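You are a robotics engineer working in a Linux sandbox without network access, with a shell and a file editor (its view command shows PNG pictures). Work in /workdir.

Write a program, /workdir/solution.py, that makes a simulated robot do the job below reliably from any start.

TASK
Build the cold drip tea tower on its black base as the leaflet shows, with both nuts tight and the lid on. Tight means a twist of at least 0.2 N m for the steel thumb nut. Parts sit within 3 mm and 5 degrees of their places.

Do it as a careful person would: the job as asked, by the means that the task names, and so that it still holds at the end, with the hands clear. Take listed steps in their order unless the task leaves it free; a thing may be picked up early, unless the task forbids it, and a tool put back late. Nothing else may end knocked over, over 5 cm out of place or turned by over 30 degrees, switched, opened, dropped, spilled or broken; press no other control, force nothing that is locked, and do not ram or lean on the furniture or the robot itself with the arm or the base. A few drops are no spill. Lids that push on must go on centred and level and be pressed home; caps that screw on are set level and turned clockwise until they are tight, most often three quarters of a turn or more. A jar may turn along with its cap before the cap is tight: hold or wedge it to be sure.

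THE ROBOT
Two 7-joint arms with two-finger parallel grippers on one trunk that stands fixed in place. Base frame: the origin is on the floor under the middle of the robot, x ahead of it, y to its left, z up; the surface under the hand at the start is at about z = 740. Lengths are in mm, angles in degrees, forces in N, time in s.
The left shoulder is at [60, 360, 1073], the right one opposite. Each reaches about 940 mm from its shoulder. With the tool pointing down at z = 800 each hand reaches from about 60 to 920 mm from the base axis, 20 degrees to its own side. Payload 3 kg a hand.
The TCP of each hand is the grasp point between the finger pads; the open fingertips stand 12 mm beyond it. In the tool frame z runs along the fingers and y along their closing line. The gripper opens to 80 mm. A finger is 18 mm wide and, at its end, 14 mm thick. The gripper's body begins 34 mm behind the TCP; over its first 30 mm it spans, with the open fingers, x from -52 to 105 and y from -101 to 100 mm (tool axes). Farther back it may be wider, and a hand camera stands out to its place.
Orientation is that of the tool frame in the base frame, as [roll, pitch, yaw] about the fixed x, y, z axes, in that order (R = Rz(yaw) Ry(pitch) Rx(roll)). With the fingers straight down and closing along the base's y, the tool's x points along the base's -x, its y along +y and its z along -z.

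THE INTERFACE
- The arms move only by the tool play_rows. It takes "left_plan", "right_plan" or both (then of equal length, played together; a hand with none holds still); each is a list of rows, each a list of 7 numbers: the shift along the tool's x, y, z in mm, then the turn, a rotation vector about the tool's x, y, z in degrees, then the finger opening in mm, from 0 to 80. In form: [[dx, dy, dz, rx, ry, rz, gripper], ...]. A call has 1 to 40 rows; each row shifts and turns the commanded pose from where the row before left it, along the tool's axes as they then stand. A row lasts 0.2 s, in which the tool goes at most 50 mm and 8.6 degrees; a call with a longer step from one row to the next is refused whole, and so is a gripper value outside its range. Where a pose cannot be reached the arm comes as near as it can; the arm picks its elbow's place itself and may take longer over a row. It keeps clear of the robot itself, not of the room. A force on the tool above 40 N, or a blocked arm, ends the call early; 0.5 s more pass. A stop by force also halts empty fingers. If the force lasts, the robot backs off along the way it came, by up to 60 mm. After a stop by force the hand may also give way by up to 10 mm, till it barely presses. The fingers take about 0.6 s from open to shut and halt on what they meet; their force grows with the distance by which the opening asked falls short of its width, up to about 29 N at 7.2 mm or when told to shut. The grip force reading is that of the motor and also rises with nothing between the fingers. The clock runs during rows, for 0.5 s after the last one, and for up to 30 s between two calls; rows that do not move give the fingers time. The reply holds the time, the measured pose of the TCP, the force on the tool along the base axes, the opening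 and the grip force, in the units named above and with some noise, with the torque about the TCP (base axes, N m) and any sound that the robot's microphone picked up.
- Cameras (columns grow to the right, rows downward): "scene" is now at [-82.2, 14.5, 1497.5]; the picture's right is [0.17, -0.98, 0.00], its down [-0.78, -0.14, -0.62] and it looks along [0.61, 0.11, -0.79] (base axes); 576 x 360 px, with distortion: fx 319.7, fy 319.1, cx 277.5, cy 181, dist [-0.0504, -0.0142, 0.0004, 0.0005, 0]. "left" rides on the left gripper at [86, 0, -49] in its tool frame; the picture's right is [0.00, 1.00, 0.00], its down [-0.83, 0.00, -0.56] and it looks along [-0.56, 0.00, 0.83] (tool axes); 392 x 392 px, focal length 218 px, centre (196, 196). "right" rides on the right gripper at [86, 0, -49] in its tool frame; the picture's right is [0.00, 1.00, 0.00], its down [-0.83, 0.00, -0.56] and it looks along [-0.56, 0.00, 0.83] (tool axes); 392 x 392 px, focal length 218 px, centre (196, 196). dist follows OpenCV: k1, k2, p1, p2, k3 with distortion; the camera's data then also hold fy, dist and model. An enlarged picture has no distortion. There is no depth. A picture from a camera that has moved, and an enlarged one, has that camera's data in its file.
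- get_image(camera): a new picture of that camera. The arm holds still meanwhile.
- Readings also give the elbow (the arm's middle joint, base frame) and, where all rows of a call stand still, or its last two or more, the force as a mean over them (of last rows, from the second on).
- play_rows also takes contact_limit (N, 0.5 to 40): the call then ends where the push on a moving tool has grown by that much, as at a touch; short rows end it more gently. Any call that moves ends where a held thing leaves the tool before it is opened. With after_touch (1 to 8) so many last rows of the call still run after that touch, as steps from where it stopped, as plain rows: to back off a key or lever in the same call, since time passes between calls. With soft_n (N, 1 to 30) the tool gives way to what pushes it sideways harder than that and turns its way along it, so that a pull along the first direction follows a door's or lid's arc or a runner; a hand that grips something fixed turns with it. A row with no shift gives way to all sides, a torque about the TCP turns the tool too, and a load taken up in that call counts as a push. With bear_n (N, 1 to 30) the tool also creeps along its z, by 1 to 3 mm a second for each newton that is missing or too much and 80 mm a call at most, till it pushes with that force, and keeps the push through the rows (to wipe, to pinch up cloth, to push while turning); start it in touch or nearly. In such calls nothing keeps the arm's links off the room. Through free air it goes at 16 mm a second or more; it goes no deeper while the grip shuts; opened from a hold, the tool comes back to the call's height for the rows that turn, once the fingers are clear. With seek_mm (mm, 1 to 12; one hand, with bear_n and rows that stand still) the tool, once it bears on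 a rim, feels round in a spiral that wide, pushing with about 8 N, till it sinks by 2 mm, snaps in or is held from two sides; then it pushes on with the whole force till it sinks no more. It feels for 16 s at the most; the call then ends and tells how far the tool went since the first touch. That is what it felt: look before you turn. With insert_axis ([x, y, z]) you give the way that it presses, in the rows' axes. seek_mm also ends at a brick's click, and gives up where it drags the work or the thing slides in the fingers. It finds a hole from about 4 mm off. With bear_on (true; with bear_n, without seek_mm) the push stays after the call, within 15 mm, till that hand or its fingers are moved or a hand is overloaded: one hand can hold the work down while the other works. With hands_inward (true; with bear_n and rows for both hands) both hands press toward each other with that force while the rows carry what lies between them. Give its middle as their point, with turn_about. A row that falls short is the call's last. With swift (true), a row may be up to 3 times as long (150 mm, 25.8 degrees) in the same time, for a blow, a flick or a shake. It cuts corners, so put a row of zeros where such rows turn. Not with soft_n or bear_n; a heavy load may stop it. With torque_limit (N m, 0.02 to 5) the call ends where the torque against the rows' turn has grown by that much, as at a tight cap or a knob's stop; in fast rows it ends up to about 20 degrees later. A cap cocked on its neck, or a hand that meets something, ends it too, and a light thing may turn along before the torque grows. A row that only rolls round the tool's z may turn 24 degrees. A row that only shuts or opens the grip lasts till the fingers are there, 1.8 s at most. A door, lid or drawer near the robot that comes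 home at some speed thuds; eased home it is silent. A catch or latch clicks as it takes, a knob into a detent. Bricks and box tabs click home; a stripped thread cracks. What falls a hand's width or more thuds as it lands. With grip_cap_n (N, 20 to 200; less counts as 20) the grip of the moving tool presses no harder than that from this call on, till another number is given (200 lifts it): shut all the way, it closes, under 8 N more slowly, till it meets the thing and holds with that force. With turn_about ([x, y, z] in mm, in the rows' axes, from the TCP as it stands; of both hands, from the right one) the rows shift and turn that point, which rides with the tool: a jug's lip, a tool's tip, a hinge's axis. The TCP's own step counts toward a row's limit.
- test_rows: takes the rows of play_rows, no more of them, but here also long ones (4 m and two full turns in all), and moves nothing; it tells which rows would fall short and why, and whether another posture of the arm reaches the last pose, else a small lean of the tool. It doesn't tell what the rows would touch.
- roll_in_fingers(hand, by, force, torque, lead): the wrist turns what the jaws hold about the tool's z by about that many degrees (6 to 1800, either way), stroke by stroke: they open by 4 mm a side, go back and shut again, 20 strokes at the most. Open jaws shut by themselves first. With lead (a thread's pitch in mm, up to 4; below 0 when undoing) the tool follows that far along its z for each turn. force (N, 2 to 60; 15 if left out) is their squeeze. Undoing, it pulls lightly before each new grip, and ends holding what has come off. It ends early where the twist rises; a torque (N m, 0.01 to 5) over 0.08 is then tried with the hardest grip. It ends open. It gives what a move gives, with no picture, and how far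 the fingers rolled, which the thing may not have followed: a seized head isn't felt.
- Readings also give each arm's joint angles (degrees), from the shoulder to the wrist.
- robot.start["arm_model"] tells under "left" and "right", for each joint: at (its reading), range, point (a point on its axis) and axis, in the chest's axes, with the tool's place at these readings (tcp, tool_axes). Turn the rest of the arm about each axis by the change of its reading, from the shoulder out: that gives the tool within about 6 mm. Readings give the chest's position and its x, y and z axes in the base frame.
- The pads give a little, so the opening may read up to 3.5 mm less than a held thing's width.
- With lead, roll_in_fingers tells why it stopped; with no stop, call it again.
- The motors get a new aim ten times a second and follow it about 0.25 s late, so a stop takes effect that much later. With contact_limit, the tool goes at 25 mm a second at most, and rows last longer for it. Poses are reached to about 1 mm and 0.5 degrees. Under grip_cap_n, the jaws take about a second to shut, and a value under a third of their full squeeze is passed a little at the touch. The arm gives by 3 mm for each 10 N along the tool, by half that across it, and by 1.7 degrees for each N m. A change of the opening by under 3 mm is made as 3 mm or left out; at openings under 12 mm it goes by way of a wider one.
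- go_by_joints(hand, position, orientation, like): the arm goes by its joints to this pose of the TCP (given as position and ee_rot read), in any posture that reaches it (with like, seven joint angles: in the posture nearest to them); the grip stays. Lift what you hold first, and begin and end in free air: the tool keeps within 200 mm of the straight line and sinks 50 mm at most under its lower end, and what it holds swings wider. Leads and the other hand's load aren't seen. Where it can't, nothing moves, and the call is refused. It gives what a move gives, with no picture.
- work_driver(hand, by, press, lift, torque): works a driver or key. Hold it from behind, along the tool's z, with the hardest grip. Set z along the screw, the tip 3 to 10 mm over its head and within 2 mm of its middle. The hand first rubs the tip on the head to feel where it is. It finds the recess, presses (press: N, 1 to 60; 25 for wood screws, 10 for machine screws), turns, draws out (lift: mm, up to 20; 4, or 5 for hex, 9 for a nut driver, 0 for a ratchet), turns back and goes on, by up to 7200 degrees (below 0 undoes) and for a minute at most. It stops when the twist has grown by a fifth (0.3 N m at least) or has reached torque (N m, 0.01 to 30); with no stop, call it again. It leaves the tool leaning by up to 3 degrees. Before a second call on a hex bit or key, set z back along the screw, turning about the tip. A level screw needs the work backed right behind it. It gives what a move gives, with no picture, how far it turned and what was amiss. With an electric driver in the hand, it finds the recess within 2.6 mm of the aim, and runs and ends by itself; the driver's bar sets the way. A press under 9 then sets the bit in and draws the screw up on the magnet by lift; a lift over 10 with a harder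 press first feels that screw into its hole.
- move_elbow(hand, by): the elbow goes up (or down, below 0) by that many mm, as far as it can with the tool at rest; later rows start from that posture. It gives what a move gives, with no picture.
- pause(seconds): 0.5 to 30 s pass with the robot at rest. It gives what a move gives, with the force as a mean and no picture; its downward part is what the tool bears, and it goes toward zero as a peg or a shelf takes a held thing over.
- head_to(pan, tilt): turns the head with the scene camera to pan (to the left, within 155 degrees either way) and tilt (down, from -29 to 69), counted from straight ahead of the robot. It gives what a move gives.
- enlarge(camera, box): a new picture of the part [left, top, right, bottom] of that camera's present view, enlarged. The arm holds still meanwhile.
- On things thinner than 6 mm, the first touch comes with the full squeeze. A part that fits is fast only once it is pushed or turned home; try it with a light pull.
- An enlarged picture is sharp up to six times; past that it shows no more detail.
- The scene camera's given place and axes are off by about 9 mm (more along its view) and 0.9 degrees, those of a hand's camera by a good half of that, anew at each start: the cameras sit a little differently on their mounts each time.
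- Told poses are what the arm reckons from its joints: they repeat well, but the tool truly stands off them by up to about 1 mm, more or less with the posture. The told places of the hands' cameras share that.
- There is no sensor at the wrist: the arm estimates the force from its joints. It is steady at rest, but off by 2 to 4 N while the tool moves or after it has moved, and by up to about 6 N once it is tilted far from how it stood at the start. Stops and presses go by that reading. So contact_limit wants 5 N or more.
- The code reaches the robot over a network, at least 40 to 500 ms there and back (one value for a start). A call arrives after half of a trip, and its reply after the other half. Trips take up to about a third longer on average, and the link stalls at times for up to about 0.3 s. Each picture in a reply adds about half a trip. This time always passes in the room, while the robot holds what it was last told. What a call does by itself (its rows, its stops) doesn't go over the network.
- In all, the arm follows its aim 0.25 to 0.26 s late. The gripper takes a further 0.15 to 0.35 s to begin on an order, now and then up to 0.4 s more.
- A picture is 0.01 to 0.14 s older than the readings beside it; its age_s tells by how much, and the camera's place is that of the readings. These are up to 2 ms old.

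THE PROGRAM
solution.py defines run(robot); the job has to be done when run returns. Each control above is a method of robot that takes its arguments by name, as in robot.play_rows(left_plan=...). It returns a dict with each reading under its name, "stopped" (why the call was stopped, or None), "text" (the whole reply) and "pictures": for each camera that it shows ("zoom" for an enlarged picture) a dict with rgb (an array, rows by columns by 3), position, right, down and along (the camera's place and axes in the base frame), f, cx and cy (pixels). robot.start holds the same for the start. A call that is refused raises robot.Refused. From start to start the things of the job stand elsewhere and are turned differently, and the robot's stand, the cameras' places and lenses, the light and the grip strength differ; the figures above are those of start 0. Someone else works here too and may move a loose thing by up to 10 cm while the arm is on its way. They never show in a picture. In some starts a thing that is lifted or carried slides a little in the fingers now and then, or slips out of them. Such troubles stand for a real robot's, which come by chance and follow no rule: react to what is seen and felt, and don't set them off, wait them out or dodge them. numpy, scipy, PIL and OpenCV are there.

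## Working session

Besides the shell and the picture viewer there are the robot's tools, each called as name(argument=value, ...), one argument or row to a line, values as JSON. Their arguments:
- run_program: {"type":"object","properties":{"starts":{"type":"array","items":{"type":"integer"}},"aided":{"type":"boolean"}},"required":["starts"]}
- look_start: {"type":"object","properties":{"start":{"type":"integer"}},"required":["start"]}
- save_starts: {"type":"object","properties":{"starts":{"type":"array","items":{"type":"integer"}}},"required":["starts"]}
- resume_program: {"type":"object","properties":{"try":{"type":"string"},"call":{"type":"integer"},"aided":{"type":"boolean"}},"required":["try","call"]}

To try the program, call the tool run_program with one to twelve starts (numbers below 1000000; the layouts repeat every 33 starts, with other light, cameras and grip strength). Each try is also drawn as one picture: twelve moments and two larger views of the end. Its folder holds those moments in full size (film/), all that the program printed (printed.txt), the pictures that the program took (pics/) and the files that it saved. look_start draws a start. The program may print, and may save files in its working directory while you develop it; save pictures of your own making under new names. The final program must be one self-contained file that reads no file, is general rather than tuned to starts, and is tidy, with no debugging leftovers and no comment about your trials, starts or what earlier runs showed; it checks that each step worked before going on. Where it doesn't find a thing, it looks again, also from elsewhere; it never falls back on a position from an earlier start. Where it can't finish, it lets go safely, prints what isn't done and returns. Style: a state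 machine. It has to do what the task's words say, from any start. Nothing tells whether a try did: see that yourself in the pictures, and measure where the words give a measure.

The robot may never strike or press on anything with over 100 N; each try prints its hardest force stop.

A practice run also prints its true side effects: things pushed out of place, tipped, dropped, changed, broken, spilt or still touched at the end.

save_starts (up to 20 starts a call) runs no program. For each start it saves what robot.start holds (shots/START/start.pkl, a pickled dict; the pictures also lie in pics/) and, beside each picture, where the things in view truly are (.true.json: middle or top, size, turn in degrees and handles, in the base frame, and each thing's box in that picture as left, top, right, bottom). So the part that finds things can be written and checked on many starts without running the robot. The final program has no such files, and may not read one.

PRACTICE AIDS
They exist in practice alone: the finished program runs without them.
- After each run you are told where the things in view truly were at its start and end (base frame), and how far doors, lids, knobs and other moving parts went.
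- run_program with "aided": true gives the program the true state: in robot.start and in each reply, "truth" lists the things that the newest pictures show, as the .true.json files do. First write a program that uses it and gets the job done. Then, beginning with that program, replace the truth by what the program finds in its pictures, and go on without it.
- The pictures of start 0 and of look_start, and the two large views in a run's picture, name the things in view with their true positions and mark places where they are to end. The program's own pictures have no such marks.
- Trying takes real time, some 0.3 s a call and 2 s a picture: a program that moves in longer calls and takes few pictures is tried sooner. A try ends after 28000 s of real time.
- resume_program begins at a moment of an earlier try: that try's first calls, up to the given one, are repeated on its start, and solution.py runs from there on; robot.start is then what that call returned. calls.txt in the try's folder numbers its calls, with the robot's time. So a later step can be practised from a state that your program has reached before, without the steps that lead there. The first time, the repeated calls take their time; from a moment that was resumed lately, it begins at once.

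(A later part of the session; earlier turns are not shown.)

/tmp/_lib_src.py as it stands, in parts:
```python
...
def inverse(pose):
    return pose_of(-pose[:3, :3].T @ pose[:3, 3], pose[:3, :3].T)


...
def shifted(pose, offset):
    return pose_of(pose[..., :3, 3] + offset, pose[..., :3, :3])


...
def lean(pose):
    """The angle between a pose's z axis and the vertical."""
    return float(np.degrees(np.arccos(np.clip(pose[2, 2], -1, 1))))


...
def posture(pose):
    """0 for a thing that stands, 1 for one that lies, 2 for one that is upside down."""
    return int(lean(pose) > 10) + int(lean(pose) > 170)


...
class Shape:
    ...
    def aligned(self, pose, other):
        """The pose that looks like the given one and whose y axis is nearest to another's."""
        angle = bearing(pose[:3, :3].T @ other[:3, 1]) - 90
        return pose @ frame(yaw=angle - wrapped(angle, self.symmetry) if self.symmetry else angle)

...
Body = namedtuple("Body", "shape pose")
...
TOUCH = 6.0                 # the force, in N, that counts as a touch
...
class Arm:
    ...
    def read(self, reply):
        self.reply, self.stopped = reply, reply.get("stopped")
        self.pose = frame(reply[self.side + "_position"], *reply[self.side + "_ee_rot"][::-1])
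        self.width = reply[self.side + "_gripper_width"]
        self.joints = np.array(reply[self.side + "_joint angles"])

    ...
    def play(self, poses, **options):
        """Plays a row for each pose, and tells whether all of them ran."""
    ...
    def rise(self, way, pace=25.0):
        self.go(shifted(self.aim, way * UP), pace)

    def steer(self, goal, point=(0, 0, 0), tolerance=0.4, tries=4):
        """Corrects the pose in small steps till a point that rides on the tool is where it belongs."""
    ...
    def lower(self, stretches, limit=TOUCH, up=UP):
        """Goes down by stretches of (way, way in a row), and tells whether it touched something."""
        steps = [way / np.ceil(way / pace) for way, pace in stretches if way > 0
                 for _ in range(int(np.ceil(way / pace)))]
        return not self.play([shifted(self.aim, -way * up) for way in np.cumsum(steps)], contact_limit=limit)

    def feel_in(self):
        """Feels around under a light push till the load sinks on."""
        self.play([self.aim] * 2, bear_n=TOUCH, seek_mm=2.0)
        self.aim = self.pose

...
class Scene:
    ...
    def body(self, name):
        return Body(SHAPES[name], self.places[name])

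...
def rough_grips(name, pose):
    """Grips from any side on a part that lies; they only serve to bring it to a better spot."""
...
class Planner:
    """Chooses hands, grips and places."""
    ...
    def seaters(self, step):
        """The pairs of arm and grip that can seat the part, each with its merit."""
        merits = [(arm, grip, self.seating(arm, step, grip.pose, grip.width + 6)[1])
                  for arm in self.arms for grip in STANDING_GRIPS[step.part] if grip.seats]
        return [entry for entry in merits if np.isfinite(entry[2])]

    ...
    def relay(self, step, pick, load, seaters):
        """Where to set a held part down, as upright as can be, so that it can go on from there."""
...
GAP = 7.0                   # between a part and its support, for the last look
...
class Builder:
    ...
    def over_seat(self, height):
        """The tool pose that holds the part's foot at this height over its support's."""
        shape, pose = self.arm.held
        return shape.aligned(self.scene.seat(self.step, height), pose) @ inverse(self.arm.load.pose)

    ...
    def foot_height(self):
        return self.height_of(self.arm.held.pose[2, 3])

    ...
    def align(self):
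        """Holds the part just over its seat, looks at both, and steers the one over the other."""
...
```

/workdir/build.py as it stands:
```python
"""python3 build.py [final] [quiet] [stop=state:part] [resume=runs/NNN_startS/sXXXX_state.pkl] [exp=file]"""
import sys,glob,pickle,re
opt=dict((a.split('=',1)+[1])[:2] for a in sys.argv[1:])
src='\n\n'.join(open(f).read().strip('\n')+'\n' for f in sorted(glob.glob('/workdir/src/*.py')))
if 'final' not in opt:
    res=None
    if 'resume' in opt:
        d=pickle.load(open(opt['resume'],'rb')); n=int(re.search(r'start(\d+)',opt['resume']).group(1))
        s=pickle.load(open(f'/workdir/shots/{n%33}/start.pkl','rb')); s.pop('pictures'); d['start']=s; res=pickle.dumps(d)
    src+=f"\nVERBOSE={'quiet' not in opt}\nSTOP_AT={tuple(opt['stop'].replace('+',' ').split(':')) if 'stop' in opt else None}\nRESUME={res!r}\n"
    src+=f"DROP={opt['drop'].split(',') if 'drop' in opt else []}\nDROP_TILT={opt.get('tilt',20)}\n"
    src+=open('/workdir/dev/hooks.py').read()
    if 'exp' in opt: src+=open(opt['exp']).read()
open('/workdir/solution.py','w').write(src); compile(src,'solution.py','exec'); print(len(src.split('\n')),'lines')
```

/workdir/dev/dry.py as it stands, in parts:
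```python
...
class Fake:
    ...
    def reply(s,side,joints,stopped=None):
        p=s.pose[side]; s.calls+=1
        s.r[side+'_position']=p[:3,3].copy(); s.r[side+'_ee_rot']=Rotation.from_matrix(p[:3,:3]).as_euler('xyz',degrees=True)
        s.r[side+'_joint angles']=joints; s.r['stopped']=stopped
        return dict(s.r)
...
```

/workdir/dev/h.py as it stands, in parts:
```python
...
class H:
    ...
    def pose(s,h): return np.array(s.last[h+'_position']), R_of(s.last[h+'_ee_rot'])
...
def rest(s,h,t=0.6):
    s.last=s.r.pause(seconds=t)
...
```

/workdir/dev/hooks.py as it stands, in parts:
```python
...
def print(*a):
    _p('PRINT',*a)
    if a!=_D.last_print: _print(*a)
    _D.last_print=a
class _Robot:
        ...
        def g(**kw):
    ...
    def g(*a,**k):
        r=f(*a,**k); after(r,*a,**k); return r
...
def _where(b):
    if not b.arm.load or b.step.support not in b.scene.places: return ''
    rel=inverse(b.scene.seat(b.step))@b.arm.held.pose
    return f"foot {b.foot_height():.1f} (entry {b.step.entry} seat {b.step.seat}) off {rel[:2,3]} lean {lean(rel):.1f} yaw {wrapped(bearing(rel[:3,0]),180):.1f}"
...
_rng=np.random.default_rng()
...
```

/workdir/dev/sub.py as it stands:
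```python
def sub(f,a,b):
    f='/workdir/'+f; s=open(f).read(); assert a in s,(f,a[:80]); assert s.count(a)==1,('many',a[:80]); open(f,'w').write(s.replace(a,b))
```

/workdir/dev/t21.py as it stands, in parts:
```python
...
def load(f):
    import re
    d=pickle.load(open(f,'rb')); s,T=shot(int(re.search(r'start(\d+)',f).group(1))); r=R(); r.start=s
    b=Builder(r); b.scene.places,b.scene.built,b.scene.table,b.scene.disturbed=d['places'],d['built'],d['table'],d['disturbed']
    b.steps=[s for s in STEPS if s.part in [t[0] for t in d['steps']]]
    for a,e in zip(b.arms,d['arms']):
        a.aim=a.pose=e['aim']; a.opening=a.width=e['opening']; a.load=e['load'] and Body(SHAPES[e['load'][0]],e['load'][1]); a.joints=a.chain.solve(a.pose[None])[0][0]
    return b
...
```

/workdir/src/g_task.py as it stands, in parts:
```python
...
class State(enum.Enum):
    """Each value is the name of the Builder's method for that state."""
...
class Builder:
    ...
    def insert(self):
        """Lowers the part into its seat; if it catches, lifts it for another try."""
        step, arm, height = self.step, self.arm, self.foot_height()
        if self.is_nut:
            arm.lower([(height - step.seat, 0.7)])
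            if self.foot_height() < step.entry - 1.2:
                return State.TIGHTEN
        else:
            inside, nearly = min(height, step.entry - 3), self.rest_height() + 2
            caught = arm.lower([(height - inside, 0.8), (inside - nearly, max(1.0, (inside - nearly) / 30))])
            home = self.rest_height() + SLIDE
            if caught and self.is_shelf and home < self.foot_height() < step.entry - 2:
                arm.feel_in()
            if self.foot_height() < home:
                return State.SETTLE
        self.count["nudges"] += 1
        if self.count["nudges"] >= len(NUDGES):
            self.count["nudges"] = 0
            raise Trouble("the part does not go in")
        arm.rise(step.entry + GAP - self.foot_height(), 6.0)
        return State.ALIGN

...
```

```bash
cd /workdir && ls runs/021_start63/*insert* && grep -n "STATE insert second" -B8 -A6 runs/021_start63/log.txt | cut -c1-230 | head -50; cat > dev/exp_seek.py <<'EOF'

def experiment(b):
    step,arm=b.step,b.arm; _D.state='insert'
    for off,seek in (((1.0,0),2.0),((0,-1.5),2.0),((-2.2,0),3.0),((1.2,1.2),2.0),((0,0.8),1.5),((-1,-1),3.0)):
        arm.steer(shifted(b.over_seat(step.entry+4),(*off,0)),arm.load.pose[:3,3])
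        arm.lower([(b.foot_height()-step.seat,0.7)]); t=_D.t
        print('off',off,'seek',seek,_where(b))
        if b.foot_height()>step.entry-2:
            arm.play([arm.aim]*2,bear_n=TOUCH,seek_mm=seek); arm.aim=arm.pose
            print('   after',_where(b),f'{_D.t-t:.0f}s',arm.stopped,arm.reply[arm.side+'_wrist_force'])
        arm.rise(step.entry+GAP-b.foot_height(),6.0)
        before=b.scene.places['base']; b.align(); print('   base moved',b.scene.places['base'][:3,3]-before[:3,3],'load',arm.load.pose[:3,3])
EOF
```

```text
runs/021_start63/s0092_insert.pkl
runs/021_start63/s0099_insert.pkl
runs/021_start63/s0106_insert.pkl
runs/021_start63/s0113_insert.pkl
runs/021_start63/s0117_insert.pkl
runs/021_start63/s0121_insert.pkl
runs/021_start63/s0159_insert.pkl
runs/021_start63/s0285_insert.pkl
runs/021_start63/s0290_insert.pkl
runs/021_start63/s0297_insert.pkl
runs/021_start63/s0301_insert.pkl
runs/021_start63/s0332_insert.pkl
runs/021_start63/s0370_insert.pkl
runs/021_start63/s0401_insert.pkl
runs/021_start63/s0441_insert.pkl
runs/021_start63/s0480_insert.pkl
runs/021_start63/s0516_insert.pkl
runs/021_start63/s0522_insert.pkl
runs/021_start63/s0528_insert.pkl
runs/021_start63/s0536_insert.pkl
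runs/021_start63/s0543_insert.pkl
runs/021_start63/s0582_insert.pkl
runs/021_start63/s0613_insert.pkl
788-[1053.6 c512] STATE align second nut cpu 92 pics 124
789-[1055.5 c513]     rows3 r [599.2, -0.5, 994.3] [-179.6, -0.1, 21.9] F [0.5, 0.4, 0.7] M [-0.14, -0.03, 0.04] w 24.1 j [31, 21, 3, 101, -1, 57, -168]  
790-[1056.5 c514]     rows2 r [599.3, -0.5, 987.2] [-179.7, 0.0, 21.9] F [0.5, 1.0, 1.0] M [-0.12, -0.03, 0.17] w 24.1 j [31, 22, 3, 102, -1, 56, -168]  
791-[1056.5 c514]   lower free foot 231.0 (entry 224.0 seat 210.0) off [0.19 0.08] lean 0.3 yaw 30.2
792-[1056.5 c515]   held second nut q 0.91 foot [-0.64 -0.02 16.37] moved [-0.25 -0.02  0.21] turn [-0.08  0.    0.64] | truth-est [-1.17 -0.19 -1.02] yaw -172.0 tilt 0
793-[1056.5 c515]   adjust base True [534.16   3.51 740.  ] yaw -3.79 lean 0.00 moved [-0.69 -0.08  0.  ] | truth-est [-1.16 -0.51  0.  ] yaw -4.0 tilt 0
794-[1057.9 c516]     rows2 r [598.5, -0.7, 984.3] [179.9, -0.2, 22.3] F [0.3, 1.5, 0.2] M [-0.14, -0.02, 0.26] w 24.1 j [31, 22, 3, 102, -2, 56, -168]  
795-[1057.9 c516]   steer err [0.06 0.21 0.07] [0.21 0.15 0.06]
796:[1057.9 c516] STATE insert second nut cpu 92 pics 125
797-[1060.9 c517]     rows26 r [598.9, -0.6, 980.6] [179.9, -0.2, 22.3] F [0.7, 1.2, 0.8] M [-0.17, 0.06, 0.34] w 23.3 j [31, 22, 3, 102, -2, 56, -168] stopped in row 12 (right hand): TOUCH 
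798-[1060.9 c517]   lower TOUCH foot 224.2 (entry 224.0 seat 210.0) off [ 0.35 -0.09] lean 0.3 yaw 29.9
799-[1062.1 c518]     rows3 r [598.6, -0.9, 987.4] [179.9, -0.2, 22.3] F [0.3, 1.1, -1.0] M [-0.08, -0.06, 0.15] w 23.3 j [31, 22, 3, 102, -2, 56, -168]  
800-[1062.1 c518] STATE align second nut cpu 92 pics 125
801-[1062.1 c519]   held second nut q 0.89 foot [-0.03 -0.03 16.29] moved [ 0.61 -0.   -0.08] turn [ 0.19 -2.69  0.2 ] | truth-est [-1.77 -0.54 -1.29] yaw 178.0 tilt 4
802-[1062.1 c519]   adjust base False [534.16   3.51 740.  ] yaw -3.79 lean 0.00 moved [0. 0. 0.] | truth-est [-1.16 -0.51  0.  ] yaw -4.0 tilt 0
803-[1062.1 c520]   accept confirm base True q [0.79] col 0.48 [534.46   3.51 740.  ] yaw -3.73 lean 0.00 moved [0.29 0.   0.  ] | truth-est [-1.46 -0.51  0.  ] yaw -4.0 tilt 0
804-[1064.2 c521]     rows3 r [597.7, -0.7, 984.7] [-179.9, -2.5, 22.3] F [0.6, 0.6, -1.6] M [0.03, -0.09, 0.11] w 23.3 j [31, 20, 3, 104, -2, 53, -167]  
805-[1065.3 c522]     rows2 r [597.6, -0.7, 984.5] [179.9, -3.0, 22.3] F [0.9, 0.8, -1.9] M [0.0, -0.04, 0.08] w 23.3 j [31, 20, 3, 105, -2, 52, -167]  
806-[1065.3 c522]   steer err [-0.04 -0.26 -0.23] [-0.02  0.17  0.32]
807:[1065.3 c522] STATE insert second nut cpu 93 pics 127
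808-[1068.2 c523]     rows27 r [597.6, -1.0, 980.1] [179.9, -2.9, 22.3] F [0.3, 0.7, -1.3] M [-0.12, -0.04, 0.14] w 23.3 j [31, 21, 3, 105, -2, 52, -167] stopped in row 11 (right hand): TOUCH 
809-[1068.2 c523]   lower TOUCH foot 223.8 (entry 224.0 seat 210.0) off [ 0.02 -0.05] lean 0.1 yaw 29.7
810-[1069.4 c524]     rows3 r [597.5, -1.0, 986.8] [179.9, -2.9, 22.3] F [0.3, 1.5, -1.9] M [-0.1, -0.14, -0.07] w 23.3 j [31, 20, 3, 105, -2, 52, -167]  
811-[1069.4 c524] STATE align second nut cpu 93 pics 127
812-[1069.4 c525]   held second nut q 0.93 foot [-0.17 -0.08 16.29] moved [-0.14 -0.06 -0.  ] turn [ 0.19 -0.65  0.27] | truth-est [-1.75 -0.46 -0.85] yaw 178.0 tilt 1
813-[1069.4 c525]   adjust base False [534.46   3.51 740.  ] yaw -3.73 lean 0.00 moved [0. 0. 0.] | truth-est [-1.46 -0.51  0.  ] yaw -4.0 tilt 0
814-[1069.4 c526]   accept confirm base True q [0.77] col 0.46 [534.34   3.4  740.  ] yaw -3.81 lean 0.00 moved [-0.11 -0.11 -0.  ] | truth-est [-1.34 -0.4   0.  ] yaw -4.0 tilt 0
815-[1071.3 c527]     rows2 r [598.6, -0.7, 985.2] [179.7, -3.4, 23.2] F [0.1, 1.0, -1.3] M [-0.07, -0.04, 0.04] w 23.3 j [31, 20, 3, 105, -3, 52, -168]  
816-[1072.4 c528]     rows2 r [598.6, -1.2, 985.1] [179.7, -3.4, 22.7] F [-0.4, 1.2, -2.0] M [-0.11, -0.07, 0.01] w 23.3 j [31, 20, 3, 105, -3, 51, -167]  
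817-[1072.4 c528]   steer err [-0.24  0.04 -0.83] [ 0.07 -0.06  0.11]
818:[1072.4 c528] STATE insert second nut cpu 93 pics 129
819-[1075.3 c529]     rows27 r [598.7, -1.2, 980.6] [179.7, -3.4, 22.7] F [-0.1, 1.1, -1.1] M [-0.06, -0.01, 0.09] w 23.3 j [31, 20, 3, 105, -3, 51, -167] stopped in row 11 (right hand): TOUCH 
820-[1075.3 c529]   lower TOUCH foot 224.3 (entry 224.0 seat 210.0) off [1.24 0.04] lean 0.1 yaw 29.9
821-[1076.5 c530]     rows3 r [598.7, -1.0, 987.1] [179.7, -3.4, 22.7] F [0.5, 0.2, -3.1] M [-0.07, 0.01, -0.05] w 23.3 j [31, 20, 3, 105, -3, 52, -167]  
822-[1076.5 c530] STATE align second nut cpu 93 pics 129
823-[1076.5 c531]   held second nut q 0.90 foot [-0.29 -0.11 16.29] moved [-0.13 -0.03  0.  ] turn [ 0.12 -0.38  0.33] | truth-est [-1.73 -1.13 -1.  ] yaw 179.0 tilt 1
824-[1076.5 c531]   adjust base False [534.34   3.4  740.  ] yaw -3.81 lean 0.00 moved [0. 0. 0.] | truth-est [-1.34 -0.4   0.  ] yaw -4.0 tilt 0
825-[1076.5 c532]   accept confirm base True q [0.77] col 0.47 [534.32   3.53 740.  ] yaw -3.77 lean 0.00 moved [-0.02  0.13 -0.  ] | truth-est [-1.32 -0.53  0.  ] yaw -4.0 tilt 0
826-[1078.7 c533]     rows3 r [596.5, 0.1, 985.0] [179.5, -3.9, 23.1] F [0.3, -0.5, -2.0] M [0.05, -0.06, 0.06] w 23.3 j [31, 20, 3, 106, -3, 51, -167]  
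827-[1079.7 c534]     rows2 r [596.5, 0.1, 985.0] [179.5, -3.9, 23.1] F [0.2, -0.5, -1.9] M [0.04, -0.07, 0.07] w 23.3 j [31, 20, 3, 106, -3, 51, -167]  
828-[1080.8 c535]     rows2 r [597.7, -1.2, 983.7] [179.5, -3.9, 23.1] F [0.2, -0.2, -1.2] M [-0.02, -0.04, 0.12] w 23.3 j [31, 20, 3, 106, -3, 51, -167]  
829-[1081.8 c536]     rows2 r [596.6, 0.0, 984.5] [179.5, -3.9, 23.1] F [0.4, -0.4, -1.7] M [0.01, -0.06, 0.15] w 23.3 j [31, 20, 4, 106, -3, 51, -167]  
830-[1081.8 c536]   steer err [ 0.31 -0.17 -0.23] [0.08 0.07 0.09]
831:[1081.8 c536] STATE insert second nut cpu 94 pics 131
832-[1084.5 c537]     rows27 r [596.9, 0.2, 980.8] [179.5, -3.9, 23.1] F [0.4, 0.2, -0.6] M [0.0, -0.01, 0.15] w 23.3 j [31, 20, 4, 106, -3, 50, -167] stopped in row 11 (right hand): TOUCH 
833-[1084.5 c537]   lower TOUCH foot 224.5 (entry 224.0 seat 210.0) off [-0.59  1.13] lean 0.1 yaw 29.9
834-[1085.8 c538]     rows3 r [596.7, 0.1, 987.6] [179.5, -3.9, 23.1] F [0.3, 0.7, -1.5] M [-0.12, 0.05, -0.01] w 23.3 j [31, 20, 4, 106, -3, 51, -167]  
835-[1085.8 c538] STATE align second nut cpu 94 pics 131
836-[1085.8 c539]   held second nut q 0.90 foot [-0.32 -0.14 16.33] moved [-0.03 -0.03  0.03] turn [0.09 0.01 0.33] | truth-est [-1.92 -0.23 -1.15] yaw 179.0 tilt 0
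837-[1085.8 c539]   adjust base True [534.39   3.57 740.  ] yaw -3.77 lean 0.00 moved [0.07 0.04 0.  ] | truth-est [-1.39 -0.57  0.  ] yaw -4.0 tilt 0
```

```bash
cd /workdir && python3 build.py resume=runs/021_start63/s0516_insert.pkl exp=dev/exp_seek.py
```

```text
2427 lines
```

resume_program(
  try="021_start63",
  call=516,
  aided=true,
)

```text
start 63: the program ran to its end; ended at 1139 s after 52 calls; force stops 0; side effects: tt nut1 is still touched; picture: runs/023_start63/film.png
truly, at the start (base frame, mm): tea tower base middle [534.0, 4.0, 852.0], turned -4.0 degrees; amber tea flask middle [595.0, -242.0, 773.0], turned 98.0 degrees; green leaf glass middle [882.0, -5.0, 778.0], turned -131.0 degrees; blue water glass middle [424.0, -264.0, 786.0], turned 80.0 degrees; dark lower shelf middle [487.0, -126.0, 747.0], turned 2.0 degrees; pale upper shelf middle [763.0, -101.0, 747.0], turned 120.0 degrees; leaf sieve middle [337.0, 125.0, 769.0], turned 138.0 degrees; wooden tower lid middle [315.0, -98.0, 756.0], turned -147.0 degrees; steel thumb nut middle [481.0, 113.0, 748.0], turned -86.0 degrees; steel thumb nut middle [613.0, -132.0, 748.0], turned -41.0 degrees; tea tower leaflet middle [749.0, 271.0, 873.0], turned 10.0 degrees
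truly, at the end (base frame, mm): tea tower base middle [534.0, 3.0, 852.0], turned -4.0 degrees; green leaf glass middle [536.0, 2.0, 874.0], turned 101.0 degrees; blue water glass middle [424.0, -264.0, 786.0], turned 80.0 degrees; dark lower shelf middle [535.0, 3.0, 851.0], turned -4.0 degrees; pale upper shelf middle [535.0, 3.0, 943.0], turned -4.0 degrees; wooden tower lid middle [315.0, -98.0, 756.0], turned -147.0 degrees; steel thumb nut middle [470.0, 7.0, 958.0], turned 179.0 degrees; steel thumb nut middle [599.0, -1.0, 976.0], turned -178.0 degrees; tea tower leaflet middle [749.0, 271.0, 873.0], turned 10.0 degrees; screw stand middle [980.0, -25.0, 756.0], turned 0.0 degrees
off (1.0, 0) seek 2.0 foot 224.2 (entry 224.0 seat 210.0) off [1.93 0.17] lean 0.4 yaw 29.9
   after foot 218.8 (entry 224.0 seat 210.0) off [-1.05 -0.87] lean 0.4 yaw 29.9 4s stopped in row 2 (right hand): it sank and bears again, or is held from two sides; the commanded pose is now the measured one [0.4, 0.4, 0.0]
   base moved [0.92 0.29 0.  ] load [ 0.02 -0.02 16.18]
off (0, -1.5) seek 2.0 foot 219.9 (entry 224.0 seat 210.0) off [-0.47 -0.91] lean 0.2 yaw 30.3
   base moved [-0.92 -0.42  0.  ] load [-0.42 -0.06 16.18]
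off (-2.2, 0) seek 3.0 foot 224.8 (entry 224.0 seat 210.0) off [-2.57 -0.27] lean 0.4 yaw 29.9
   after foot 218.1 (entry 224.0 seat 210.0) off [-0.45 -0.38] lean 0.3 yaw 30.2 4s stopped in row 2 (right hand): it sank and bears again, or is held from two sides; the commanded pose is now the measured one [1.0, 1.6, 0.4]
   base moved [0.76 0.12 0.  ] load [-0.63 -0.11 16.37]
off (1.2, 1.2) seek 2.0 foot 224.6 (entry 224.0 seat 210.0) off [0.96 0.81] lean 0.2 yaw 30.0
   after foot 218.1 (entry 224.0 seat 210.0) off [-1.1  -0.77] lean 0.4 yaw 30.0 5s stopped in row 2 (right hand): it sank and bears again, or is held from two sides; the commanded pose is now the measured one [0.3, -0.9, -1.5]
   base moved [ 0.01 -0.15  0.  ] load [-0.68 -0.14 16.48]
off (0, 0.8) seek 1.5 foot 224.5 (entry 224.0 seat 210.0) off [0.02 1.05] lean 0.2 yaw 30.2
   after foot 217.9 (entry 224.0 seat 210.0) off [-1.1  -0.49] lean 0.3 yaw 30.2 5s stopped in row 2 (right hand): it sank and bears again, or is held from two sides; the commanded pose is now the measured one [1.4, -0.7, 0.6]
   base moved [0.03 0.33 0.  ] load [-0.64 -0.14 16.52]
off (-1, -1) seek 3.0 foot 218.0 (entry 224.0 seat 210.0) off [-0.86 -1.  ] lean 0.2 yaw 30.3
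   base moved [ 0.13 -0.38  0.  ] load [-0.66 -0.14 16.58]
calls 52 pics 8 t 1139 cpu 2
```

```bash
cd /workdir && cat > /tmp/e1.py <<'EOF'
exec(open('/workdir/dev/sub.py').read())
sub('src/g_task.py','''            arm.lower([(height - step.seat, 0.7)])
            if self.foot_height() < step.entry - 1.2:
                return State.TIGHTEN
''','''            arm.lower([(height - step.seat, 0.7)])
            if abs(self.foot_height() - step.entry) < 2.5:
                arm.feel_in()
            if self.foot_height() < step.entry - 2.5:
                return State.TIGHTEN
''')
EOF
python3 /tmp/e1.py; cat dev/dry.py | head -120; cat dev/mc.py
```

```text
"""dry.py all | fallen N [part] : kinematic dry run, vision replaced by the truth"""
exec(open('/workdir/dev/lib.py').read())
import io,contextlib
class Refused(Exception): pass
class Fake:
    Refused=Refused
    def __init__(s,start):
        s.start=start; s.r={k:v for k,v in start.items() if k not in('pictures',)}; s.calls=0; s.notes=[]; s.swings=0
        s.pose={a:frame(start[a+'_position'],*start[a+'_ee_rot'][::-1]) for a in('left','right')}
    def reply(s,side,joints,stopped=None):
        p=s.pose[side]; s.calls+=1
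        s.r[side+'_position']=p[:3,3].copy(); s.r[side+'_ee_rot']=Rotation.from_matrix(p[:3,:3]).as_euler('xyz',degrees=True)
        s.r[side+'_joint angles']=joints; s.r['stopped']=stopped
        return dict(s.r)
    def arm(s,side): return s.b.arms[side=='right']
    def play_rows(s,left_plan=None,right_plan=None,**k):
        side='left' if left_plan else 'right'; rows=left_plan or right_plan; arm=s.arm(side); ps=[]
        for r in rows:
            if length(np.array(r[:3]))>50 or length(np.array(r[3:6]))>8.6: raise Refused(str(r))
            s.pose[side]=s.pose[side]@motion(np.array(r[:6])); ps.append(s.pose[side])
        j,e=arm.chain.solve(np.array(ps))
        if e.min()<-3: s.notes.append(f'{s.state}:{s.b.steps[0].part} ease {e.min():.0f}')
        w=rows[-1][6]; pk=s.b.pick
        if pk and pk.arm is arm and (arm.load or s.state=='grasp') : w=max(w,pk.grip.width-1.5)
        s.r[side+'_gripper_width']=w
        if s.b.steps and 'base' in s.b.scene.places:
            st=s.b.step; g=arm.chain.gaps(j[::3],s.b.planner.cloud_at_seat(arm,st) if st.rim and st.support in s.b.scene.places else s.b.planner.cloud(arm,st.part),w).min()
            if g<1.5: s.notes.append(f'{s.state}:{st.part} gap {g:.1f}')
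        return s.reply(side,j[-1])
    def go_by_joints(s,hand,position,orientation,like):
        s.pose[hand]=frame(position,*orientation[::-1]); s.swings+=1; return s.reply(hand,np.array(like))
    def roll_in_fingers(s,hand,**k):
        s.r[hand+'_gripper_width']=37; return s.reply(hand,s.r[hand+'_joint angles'],'torque asked for')
Arm.look=lambda *a,**k:None
for n in('locate','confirm','adjust','find_in_tower'): setattr(Scene,n,lambda *a,**k:True)
Scene.find_in_tower=lambda s,st,v:st.part in s.places
Scene.review=lambda *a:[]; Scene.inspect=lambda *a:True; Builder.sight_part=lambda *a:True; Builder.load_in=lambda b,v:b.arm.held
Builder.measure_load=lambda b,v:b.arm.held
def _cal(b):
    for arm in b.arms:
        vs=b.planner.views_of_base(arm)
        if len(vs)<5: b.robot.notes.append(f'{arm.side} {len(vs)} views')
        for p in vs: b.travel(arm,p)
    return State.SURVEY
def _survey(b):
    if len(b.scene.places)>1: return State.FINISH
    for x,y,z,yaw,tilt in VIEWPOINTS:
        for arm in b.arms[::-1]: b.travel(arm,tool_pose((x,y*arm.outwards,z),-yaw*arm.outwards,tilt))
        b.scene.places=dict(b.T)
    return State.CHOOSE
def _base(b): b.scene.places['base']=b.T['base']; return State.CALIBRATE
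Builder.calibrate=_cal; Builder.survey=_survey; Builder.find_base=_base
for st in State:
    if st is not State.DONE:
        def w(name):
            f=getattr(Builder,name)
            def g(b):
                b.robot.state=name; r=f(b)
                if name=='approach': b.robot.picks.append(f"{b.step.part.replace(' glass','').replace(' shelf','')[:6]}:{b.arm.side[0]}{'' if b.direct else '*'}{b.pick.grip.width:.0f}/{180-lean(b.pick.pose):.0f}/L{lean(b.scene.places[b.step.part]):.0f}")
                return r
            setattr(Builder,name,g)
        w(st.value)
RouteGap=[]
_route=Arm.route
def make(i):
    s,T=shot(i); r=Fake(s); b=r.b=Builder(r); b.T=T; r.picks=[]
    b.scene.table=cv2.convexHull(np.float32([[200,-400],[1100,-400],[1100,440],[200,440]]))
    return r,b,T
def go(r,b,tag):
    t=time.time(); o=io.StringIO()
    with contextlib.redirect_stdout(o): b.run()
    print(tag,f'{time.time()-t:.0f}s c{r.calls} sw{r.swings}',' '.join(p for p in r.picks if '*' in p or 'pale' in p or sys.argv[1]!='all'),sorted(set(r.notes)) or '',o.getvalue().replace('The tower is built.','').replace('\n',' | ')[:260],flush=True)
if sys.argv[1]=='all':
    for i in (range(33) if len(sys.argv)<3 else eval(sys.argv[2])):
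        r,b,T=make(i); go(r,b,i)
elif sys.argv[1]=='fallen':
    for seed in eval(sys.argv[2]):
        rng=np.random.default_rng(seed); i=seed%33; r,b,T=make(i)
        k=rng.choice([0,2,3,5,7,8]) if len(sys.argv)<4 else [s.part for s in STEPS].index(sys.argv[3]); st=STEPS[k]; sh=SHAPES[st.part]
        b.scene.places=dict(T)
        for s in STEPS[:k]: b.scene.places[s.part]=b.scene.seat(s); b.scene.built.append(s.part)
        b.steps=[st]
        while True:
            ang=rng.choice(sh.leans[1:]); p=frame(T[st.part][:3,3]+[*rng.normal(size=2)*30,0],rng.uniform(0,360))@sh.resting(ang)
            if min(o.shape.distance(apply(inverse(o.pose),apply(p,sh.corners))).min() for o in b.scene.bodies(st.part))>3: break
        b.scene.places[st.part]=p
        def park(b=b):
            for a in b.arms: b.robot.go_by_joints(a.side,a.home[:3,3],[180,0,180],a.chain.solve(a.home[None])[0][0]); a.read(dict(b.robot.r)); a.aim=a.pose
            return State.CHOOSE
        b.park=park
        go(r,b,f'{seed} r{min(length((p[:3,3]-a.chain.shoulder)[:2]) for a in b.arms):.0f}')
"""mc.py "range(..)" [part]: can the planner get at a fallen part?"""
exec(open('/workdir/dev/lib.py').read())
class R: pass
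def case(seed,part=None):
    rng=np.random.default_rng(seed); s,T=shot(seed%33); r=R(); r.start=s
    arms=[Arm(r,'left'),Arm(r,'right')]; sc=Scene(); sc.places=dict(T); pl=Planner(sc,arms)
    sc.table=cv2.convexHull(np.float32([[213,-300],[1100,-300],[1100,500],[213,500]]))
    k=rng.integers(9) if part is None else [s.part for s in STEPS].index(part); st=STEPS[k]; sh=SHAPES[st.part]
    for s in STEPS[:k]: sc.places[s.part]=sc.seat(s); sc.built.append(s.part)
    while True:
        ang=rng.choice(sh.leans[1:] or [0]); a=T[st.part][:3,3]; b=T['base'][:3,3]
        at=a+(b-a)*rng.uniform(0,1)*(rng.random()<0.5)+[*rng.normal(size=2)*55,0]
        p=frame(at,rng.uniform(0,360))@sh.resting(ang)
        pts=apply(p,np.vstack([sh.corners,sh.cloud[:,:3]]))
        if at[0]>225 and min(o.shape.distance(apply(inverse(o.pose),pts)).min() for o in sc.bodies(st.part))>0 and SHAPES['leaflet'].distance(apply(inverse(T['leaflet']),at))>5: break
    sc.places[st.part]=p; sc.disturbed=True
    return pl,st,ang,min(length((at-a.chain.shoulder)[:2]) for a in arms)
if __name__=='__main__':
  for seed in eval(sys.argv[1]):
    pl,st,ang,rad=case(seed,*sys.argv[2:]); t=time.time()
    try:
        res=pl.choose(st); pick=res[-2]; out=f'ok {res[0].part if len(res)>2 and res[0] is not st else ""} {"direct" if res[-1] else ""} w{pick.grip.width:.0f} tilt {180-lean(pick.pose):.0f}'
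    except Trouble as e:
        out='FAIL '+str(e)[:30]; sc=pl.scene; keep=dict(sc.places); who=[]
        for n in [n for n in keep if n not in sc.built and n!=st.part and n!='base' and (n=='leaflet' or apart(keep[n],keep[st.part])[0]<230)]+['']:
            sc.places={k:v for k,v in keep.items() if k!=n} if n else {k:v for k,v in keep.items() if k in sc.built or k in('base','leaflet',st.part)}
            if pl.picks(st,keep[st.part],list(itertools.product(pl.arms,grips_for(st.part,keep[st.part]),[0.0]))): who.append(n or 'ALL-LOOSE')
        sc.places=keep; out+=f' free without {who}'
        from PIL import Image; Image.fromarray(topview(keep,[sc.body(st.part)],str(seed))).save(f'/workdir/v/mc_{seed}.png')
    print(seed,st.part,f'lean {ang:.0f} r{rad:.0f} {time.time()-t:.0f}s',out,flush=True)
```

```bash
cd /workdir && cat > dev/exp_rough.py <<'EOF'

_forced=set(); _choose=Planner.choose
def _rough_first(pl,step):
    shape,pose=pl.scene.body(step.part)
    if posture(pose)==1 and step.part not in _forced:
        _forced.add(step.part); seaters=pl.seaters(step)
        grips=[g for g in rough_grips(step.part,pose) if 0.3<abs(g.pose[2,1])]
        picks=pl.picks(step,pose,itertools.product(pl.arms,grips,[0.0]))
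        for i in _rng.permutation(min(len(picks),25)):
            pick=picks[i]; load=Body(shape,inverse(pick.pose)@shape.aligned(pose,pick.pose)); rest=pl.relay(step,pick,load,seaters)
            if rest and rest.useful:
                print('FORCED ROUGH',step.part,f'skew {np.degrees(np.arcsin(abs(pick.grip.pose[2,1]))):.0f} tilt {180-lean(pick.pose):.0f} w {pick.grip.width:.0f} short {pick.grip.short}'); return pick,False
    return _choose(pl,step)
Planner.choose=_rough_first
EOF
python3 build.py drop=flask,green,sieve,first tilt=35 exp=dev/exp_rough.py stop=choose:second+nut
export OMP_NUM_THREADS=1; (for p in flask "green glass" "blue glass"; do python3 dev/mc.py "range(60)" "$p"; done > /tmp/mc_a.txt 2>&1 &)
```

```text
2431 lines
```

run_program(
  starts=[83,84,85],
  aided=true,
)

```text
start 83: the program ran to its end; ended at 2113 s after 1046 calls; force stops 0; side effects: none; picture: runs/024_start83/film.png
truly, at the start (base frame, mm): tea tower base middle [450.0, 6.0, 852.0], turned -165.0 degrees; amber tea flask middle [889.0, -251.0, 773.0], turned 49.0 degrees; green leaf glass middle [798.0, -62.0, 778.0], turned -34.0 degrees; blue water glass middle [378.0, -162.0, 786.0], turned -177.0 degrees; dark lower shelf middle [799.0, 77.0, 747.0], turned -171.0 degrees; pale upper shelf middle [716.0, -187.0, 747.0], turned 172.0 degrees; leaf sieve middle [291.0, -11.0, 769.0], turned -60.0 degrees; wooden tower lid middle [287.0, -170.0, 756.0], turned 95.0 degrees; steel thumb nut middle [306.0, 200.0, 748.0], turned 164.0 degrees; steel thumb nut middle [449.0, -117.0, 748.0], turned 178.0 degrees; tea tower leaflet middle [599.0, 310.0, 873.0], turned 0.0 degrees
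truly, at the end (base frame, mm): tea tower base middle [450.0, 6.0, 852.0], turned -165.0 degrees; amber tea flask middle [1091.0, -231.0, 768.0], turned 95.0 degrees; green leaf glass middle [798.0, -62.0, 778.0], turned -34.0 degrees; blue water glass middle [378.0, -162.0, 786.0], turned -177.0 degrees; dark lower shelf middle [799.0, 77.0, 747.0], turned -171.0 degrees; pale upper shelf middle [716.0, -187.0, 747.0], turned 172.0 degrees; leaf sieve middle [291.0, -11.0, 769.0], turned -60.0 degrees; wooden tower lid middle [287.0, -170.0, 756.0], turned 95.0 degrees; steel thumb nut middle [306.0, 200.0, 748.0], turned 164.0 degrees; steel thumb nut middle [449.0, -117.0, 748.0], turned 178.0 degrees
INJECTED DROP flask tilt 28
set_down, flask: the part has left the fingers
survey, flask: the flask is not seen
Not done; these are not in the tower: flask, dark shelf, green glass, sieve, pale shelf, first nut, second nut, blue glass, lid.
calls 1046 pics 388 t 2113 cpu 1149

start 84: the program ran to its end; ended at 1643 s after 858 calls; force stops 0; side effects: none; picture: runs/024_start84/film.png
truly, at the start (base frame, mm): tea tower base middle [560.0, 63.0, 852.0], turned -4.0 degrees; amber tea flask middle [721.0, -143.0, 773.0], turned 46.0 degrees; green leaf glass middle [756.0, 90.0, 778.0], turned 21.0 degrees; blue water glass middle [393.0, -106.0, 786.0], turned -17.0 degrees; dark lower shelf middle [539.0, -148.0, 747.0], turned -161.0 degrees; pale upper shelf middle [854.0, -19.0, 747.0], turned -163.0 degrees; leaf sieve middle [750.0, 194.0, 769.0], turned -168.0 degrees; wooden tower lid middle [613.0, 224.0, 756.0], turned 112.0 degrees; steel thumb nut middle [386.0, 213.0, 748.0], turned -135.0 degrees; steel thumb nut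 middle [425.0, 133.0, 748.0], turned -101.0 degrees; tea tower leaflet middle [803.0, 389.0, 873.0], turned -4.0 degrees
truly, at the end (base frame, mm): tea tower base middle [560.0, 62.0, 852.0], turned -4.0 degrees; amber tea flask middle [560.0, 62.0, 797.0], turned 157.0 degrees; green leaf glass middle [560.0, 62.0, 874.0], turned -146.0 degrees; blue water glass middle [408.0, -187.0, 769.0], turned 4.0 degrees; dark lower shelf middle [560.0, 63.0, 851.0], turned -4.0 degrees; pale upper shelf middle [560.0, 62.0, 943.0], turned -3.0 degrees; leaf sieve middle [559.0, 63.0, 892.0], turned -117.0 degrees; wooden tower lid middle [613.0, 224.0, 756.0], turned 112.0 degrees; steel thumb nut middle [624.0, 58.0, 958.0], turned 29.0 degrees; steel thumb nut middle [425.0, 133.0, 748.0], turned -101.0 degrees; tea tower leaflet middle [803.0, 389.0, 873.0], turned -4.0 degrees
INJECTED DROP flask tilt 28
carry, flask: the part has left the fingers
INJECTED DROP green tilt 12
carry, green glass: the part has left the fingers
FORCED ROUGH green glass skew 26 tilt 22 w 72 short 0
INJECTED DROP sieve tilt 34
carry, sieve: the part has left the fingers
FORCED ROUGH sieve skew 57 tilt 12 w 62 short 0
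lift, sieve: the part has left the fingers
INJECTED DROP first tilt 11
carry, first nut: the part has left the fingers
FORCED ROUGH first nut skew 42 tilt 0 w 26 short 0
calls 857 pics 229 t 1642 cpu 241

start 85: the program ran to its end; ended at 2064 s after 1045 calls; force stops 0; side effects: tt flask broken; picture: runs/024_start85/film.png
truly, at the start (base frame, mm): tea tower base middle [484.0, -45.0, 852.0], turned 0.0 degrees; amber tea flask middle [506.0, 82.0, 773.0], turned 166.0 degrees; green leaf glass middle [782.0, 40.0, 778.0], turned -14.0 degrees; blue water glass middle [469.0, -203.0, 786.0], turned 151.0 degrees; dark lower shelf middle [632.0, -190.0, 747.0], turned -83.0 degrees; pale upper shelf middle [816.0, -178.0, 747.0], turned 112.0 degrees; leaf sieve middle [316.0, 172.0, 769.0], turned -42.0 degrees; wooden tower lid middle [315.0, 8.0, 756.0], turned -4.0 degrees; steel thumb nut middle [540.0, -224.0, 748.0], turned -87.0 degrees; steel thumb nut middle [327.0, -88.0, 748.0], turned 85.0 degrees; tea tower leaflet middle [679.0, 297.0, 873.0], turned 1.0 degrees
truly, at the end (base frame, mm): tea tower base middle [484.0, -45.0, 852.0], turned 0.0 degrees; amber tea flask middle [11479.0, 2818.0, -59986.0], turned -120.0 degrees; green leaf glass middle [782.0, 40.0, 778.0], turned -14.0 degrees; blue water glass middle [469.0, -203.0, 786.0], turned 151.0 degrees; dark lower shelf middle [632.0, -190.0, 747.0], turned -83.0 degrees; pale upper shelf middle [816.0, -178.0, 747.0], turned 112.0 degrees; leaf sieve middle [316.0, 172.0, 769.0], turned -42.0 degrees; wooden tower lid middle [315.0, 8.0, 756.0], turned -4.0 degrees; steel thumb nut middle [540.0, -224.0, 748.0], turned -87.0 degrees; steel thumb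 nut middle [327.0, -88.0, 748.0], turned 85.0 degrees
INJECTED DROP flask tilt 7
carry, flask: the part has left the fingers
survey, flask: the flask is not seen
Not done; these are not in the tower: flask, dark shelf, green glass, sieve, pale shelf, first nut, second nut, blue glass, lid.
calls 1045 pics 388 t 2064 cpu 1139
```

```bash
cd /workdir && cat /tmp/mc_a.txt | grep -c ok; grep FAIL /tmp/mc_a.txt; grep -n "PRINT\|choose \|blue glass\|held" runs/024_start84/log.txt | grep -v STATE | cut -c1-235 | head -90
```

```text
167
5 flask lean 180 r944 11s FAIL neither hand can get at the pa free without []
6 flask lean 180 r946 16s FAIL neither hand can get at the pa free without []
21 flask lean 90 r947 4s FAIL neither hand can get at the pa free without []
36 flask lean 90 r852 9s FAIL neither hand can get at the pa free without ['green glass', 'ALL-LOOSE']
58 flask lean 90 r849 16s FAIL neither hand can get at the pa free without []
59 flask lean 180 r965 16s FAIL neither hand can get at the pa free without []
4 green glass lean 180 r923 11s FAIL neither hand can get at the pa free without []
14 green glass lean 180 r932 8s FAIL neither hand can get at the pa free without []
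29 green glass lean 180 r852 14s FAIL neither hand can get at the pa free without ['leaflet']
48 green glass lean 70 r886 2s FAIL neither hand can get at the pa free without []
53 green glass lean 70 r959 2s FAIL neither hand can get at the pa free without []
56 green glass lean 90 r912 2s FAIL neither hand can get at the pa free without []
59 green glass lean 90 r929 3s FAIL neither hand can get at the pa free without ['leaflet']
78:[  80.7 c67]   accept find blue glass True q [0.79] col 0.73 [ 392.72 -106.05  739.96] yaw -0.00 lean 0.00 moved  | truth-est [ 0.28  0.04 -0.16] yaw -17.0 tilt 0
89:[  80.7 c67]   choose flask right direct w 56 tilt 0 gap 60 ease 51 [ 720.83 -143.47  787.91] part lean 0
117:[ 131.6 c86] PRINT INJECTED DROP flask tilt 28
123:[ 136.7 c89] PRINT carry, flask: the part has left the fingers
161:[ 176.0 c128]   choose flask right direct w 56 tilt 0 gap 60 ease 56 [ 685.82 -140.87  786.88] part lean 0
194:[ 228.8 c151]   held flask q 0.76 foot [-0.01 -0.09 47.95] moved [-0.43 -0.09 -0.17] turn [ 0.09 -0.19 -0.  ] | truth-est [ 0.44 -0.21 -0.63] yaw 157.0 tilt 0
201:[ 241.5 c155]   held flask q 0.69 foot [ 0.06 -0.14 47.61] moved [ 0.08 -0.05 -0.34] turn [ 0.1  -0.34  0.  ] | truth-est [-0.74  0.51 -0.62] yaw 157.0 tilt 0
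225:[ 258.9 c167]   choose dark shelf left direct w 12 tilt 0 gap 48 ease 43 [ 546.51 -169.93  753.91] part lean 0
261:[ 301.1 c193]   held dark shelf q 0.95 foot [ 0.05 24.26 14.07] moved [-0.13  1.39  0.06] turn [ 0.38 -0.26 -0.16] | truth-est [-0.18 -0.06  0.57] yaw -3.0 tilt 0
267:[ 306.4 c196]   held dark shelf q 0.93 foot [ 0.03 24.34 14.16] moved [-0.02  0.08  0.09] turn [ 0.13  0.01 -0.01] | truth-est [0.36 0.37 0.12] yaw -4.0 tilt 1
288:[ 325.4 c206]   choose green glass left direct w 52 tilt 0 gap 3 ease 43 [756.6   89.81 803.87] part lean 0
311:[ 358.6 c221] PRINT INJECTED DROP green tilt 12
317:[ 363.2 c224] PRINT carry, green glass: the part has left the fingers
359:[ 407.5 c267] PRINT FORCED ROUGH green glass skew 26 tilt 22 w 72 short 0
385:[ 464.6 c285]   held green glass q 0.58 foot [ 32.83 -19.18  -3.98] moved [1.24 1.58 8.84] turn [  0.   -19.7    0.86] | truth-est [ 0.95 -4.99  1.42] yaw -179.0 tilt 70
390:[ 474.3 c289]   held green glass q 0.36 foot [ 33.2  -18.4   -3.88] moved [0.37 0.78 0.09] turn [-0.04 -0.26  0.27] | truth-est [-4.79 -3.3   2.42] yaw 118.0 tilt 71
400:[ 492.1 c296]   choose green glass left RELAY w 52 tilt 30 gap 46 ease 41 [ 576.28 -156.03  776.75] part lean 72
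409:[ 500.4 c301]   choose green glass left RELAY w 52 tilt 17 gap 51 ease 49 [ 568.8  -150.74  777.44] part lean 70
432:[ 531.1 c316]   held green glass q 0.74 foot [44.47  0.26 39.  ] moved [-4.67  0.26  3.58] turn [-0.07 -3.71  0.18] | truth-est [0.99 1.15 1.74] yaw 116.0 tilt 70
437:[ 537.7 c320]   held green glass q 0.57 foot [46.14  0.59 37.83] moved [ 1.67  0.33 -1.17] turn [-0.07  1.22  0.18] | truth-est [ 0.29  1.22 -0.21] yaw 123.0 tilt 7
446:[ 551.0 c326]   choose green glass right direct w 52 tilt 0 gap 60 ease 41 [ 560. -140.  804.] part lean 0
480:[ 586.7 c350]   held green glass q 0.80 foot [-0.74 -0.13 64.79] moved [-0.64 -0.13  0.45] turn [-0.06 -0.28  0.  ] | truth-est [-1.07  0.53  0.54] yaw -146.0 tilt 0
486:[ 594.4 c353]   held green glass q 0.90 foot [-0.88  0.33 64.54] moved [-0.14  0.46 -0.25] turn [-0.26 -0.25 -0.  ] | truth-est [-0.42  0.7  -0.4 ] yaw -146.0 tilt 0
509:[ 612.4 c364]   choose sieve left direct w 14 tilt 0 gap 28 ease 39 [749.99 194.34 796.88] part lean 0
540:[ 656.8 c386] PRINT INJECTED DROP sieve tilt 34
546:[ 662.8 c389] PRINT carry, sieve: the part has left the fingers
590:[ 702.3 c433] PRINT FORCED ROUGH sieve skew 57 tilt 12 w 62 short 0
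616:[ 759.3 c450]   held sieve q 0.30 foot [  8.34 -19.87 -16.43] moved [ -3.56  -0.08 -16.17] turn [ 0.   -4.97  0.1 ] | truth-est [  4.25 -17.7  -15.7 ] yaw 118.0 tilt 106
620:[ 765.5 c453]   held sieve q 0.33 foot [  5.21 -20.12   0.15] moved [-6.69 -0.33  0.41] turn [ -0.04 -12.85  -0.25] | truth-est [15.75 -4.04  0.  ] yaw 178.0 tilt 106
632:[ 792.4 c461]   choose sieve right RELAY w 14 tilt 38 gap 22 ease 44 [ 613.72 -110.19  758.49] part lean 106
649:[ 811.3 c472]   choose sieve right RELAY w 14 tilt 38 gap 22 ease 47 [ 627.57 -128.91  758.11] part lean 106
671:[ 842.7 c486]     rows17 r [626.7, -128.6, 814.5] [180.0, -37.9, 144.3] F [0.0, 0.9, -1.9] M [0.23, 0.1, 0.1] w 1.8 j [13, 46, 1, 90, 29, 74, 35] stopped in row 5 (right hand): the held thing left the tool 
672:[ 842.7 c486] PRINT lift, sieve: the part has left the fingers
711:[ 879.2 c526]   choose sieve right RELAY w 14 tilt 38 gap 21 ease 45 [ 637.99 -136.52  756.99] part lean 106
743:[ 937.9 c548]   held sieve q 0.94 foot [39.48  0.38 25.56] moved [-0.13  0.38  0.06] turn [-0.09 -0.34  0.49] | truth-est [ 0.33 -0.02 -0.6 ] yaw 180.0 tilt 106
748:[ 946.4 c552]   held sieve q 0.81 foot [39.43  0.37 25.65] moved [-0.05 -0.01  0.1 ] turn [ 0.01  0.01 -0.06] | truth-est [-0.21  0.82 -0.29] yaw 78.0 tilt 20
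757:[ 967.5 c558]   choose sieve left direct w 14 tilt 0 gap 43 ease 54 [ 560. -105.  797.] part lean 0
772:[ 983.7 c569]   choose sieve left direct w 14 tilt 0 gap 54 ease 43 [ 561.01 -121.97  797.38] part lean 0
798:[1015.9 c586]   held sieve q 0.87 foot [ 0.68  0.2  56.91] moved [0.53 0.2  1.03] turn [-0.11  0.69  0.  ] | truth-est [ 0.24 -0.46  0.28] yaw -120.0 tilt 0
804:[1020.9 c589]   held sieve q 0.93 foot [ 0.53  0.16 57.27] moved [-0.15 -0.04  0.35] turn [ 0.06  0.17 -0.  ] | truth-est [-0.38  0.68  0.72] yaw -120.0 tilt 1
829:[1041.5 c602]   choose pale shelf right RELAY w 58 tilt 33 gap 27 ease 35 [796.52 -36.91 757.2 ] part lean 0
861:[1078.1 c625]   held pale shelf q 0.98 foot [41.01  0.1  47.37] moved [ 0.2   0.1  -0.02] turn [-0.14 -0.49  0.08] | truth-est [-0.3   0.99  0.8 ] yaw -161.0 tilt 0
868:[1088.4 c630]   held pale shelf q 0.97 foot [40.97  0.1  47.29] moved [-0.04  0.01 -0.08] turn [-0.05  0.14 -0.02] | truth-est [0.08 0.61 0.06] yaw 0.0 tilt 0
876:[1099.9 c635]   choose pale shelf left direct w 58 tilt 0 gap 44 ease 41 [ 595. -140.  755.] part lean 0
910:[1133.0 c659]   held pale shelf q 0.95 foot [ 0.23  0.13 16.14] moved [0.   0.13 0.06] turn [-0.11 -0.11 -0.05] | truth-est [-0.47 -0.13  0.12] yaw -3.0 tilt 0
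916:[1136.9 c662]   held pale shelf q 0.94 foot [ 0.21  0.13 16.16] moved [-0.02  0.    0.01] turn [-0.07 -0.04  0.02] | truth-est [0.14 0.17 0.65] yaw -4.0 tilt 0
939:[1156.0 c674]   choose first nut right direct w 25 tilt 0 gap 50 ease 53 [385.96 212.88 755.94] part lean 0
970:[1201.2 c696] PRINT INJECTED DROP first tilt 11
976:[1208.5 c699] PRINT carry, first nut: the part has left the fingers
1012:[1249.5 c740]   accept confirm blue glass False q [0.17] col -0.46 [ 402.94 -110.18  739.97] yaw -0.00 lean 0.00 moved [10.22 -4.13  0.01] | truth-est [  5.06 -76.82 -17.17] yaw 4.0 tilt 90
1013:[1249.5 c740]   accept blue glass no fits
1014:[1249.5 c740]   accept find blue glass True q [0.73 0.73 0.73 0.63] col 0.88 [ 404.48 -140.63  769.27] yaw -85.70 lean 90.00 moved  | truth-est [ 0.46 -0.27 -0.27] yaw 4.0 tilt 90
1018:[1249.5 c740]   choose first nut left direct w 25 tilt 0 gap 28 ease 47 [374.29 -77.39 756.09] part lean 0
1026:[1286.2 c745] PRINT FORCED ROUGH first nut skew 42 tilt 0 w 26 short 0
1034:[1296.9 c750]   choose first nut left RELAY w 25 tilt 45 gap 13 ease 49 [376.13 -87.1  757.55] part lean 180
1049:[1322.6 c760]   choose first nut left RELAY w 25 tilt 15 gap 29 ease 40 [378.93 -86.49 756.83] part lean 47
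1064:[1344.8 c770]   choose first nut left RELAY w 25 tilt 30 gap 7 ease 39 [378.15 -86.3  758.46] part lean 90
1071:[1348.9 c774]   choose first nut right RELAY w 25 tilt 15 gap 26 ease 34 [375.83 -80.13 757.91] part lean 90
1104:[1394.0 c798]   held first nut q 0.92 foot [-9.97 -0.04  1.81] moved [-0.31 -0.04  0.11] turn [-0.23 -0.3  -0.02] | truth-est [-0.06  0.21 -0.81] yaw -34.0 tilt 90
1107:[1399.8 c800]   held first nut q 0.93 foot [-10.16  -0.01   1.96] moved [-0.19  0.03  0.15] turn [-0.08  0.12 -0.1 ] | truth-est [ 0.16 -0.04 -0.22] yaw -125.0 tilt 55
1116:[1420.1 c806]   choose first nut left RELAY w 25 tilt 15 gap 42 ease 45 [ 560.   -101.26  756.62] part lean 47
1131:[1436.6 c817]   choose first nut right direct w 25 tilt 0 gap 51 ease 51 [ 559.92 -114.46  756.55] part lean 0
1165:[1481.0 c841]   held first nut q 0.89 foot [ 0.17  0.08 16.23] moved [-0.02  0.08 -0.07] turn [-0.13  0.03 -0.03] | truth-est [-0.58  0.35 -1.13] yaw 42.0 tilt 0
1171:[1483.4 c844]   held first nut q 0.95 foot [ 0.09  0.08 16.29] moved [-0.08  0.    0.06] turn [-0.08  0.04 -0.09] | truth-est [-0.57  0.19 -0.32] yaw 42.0 tilt 0
```

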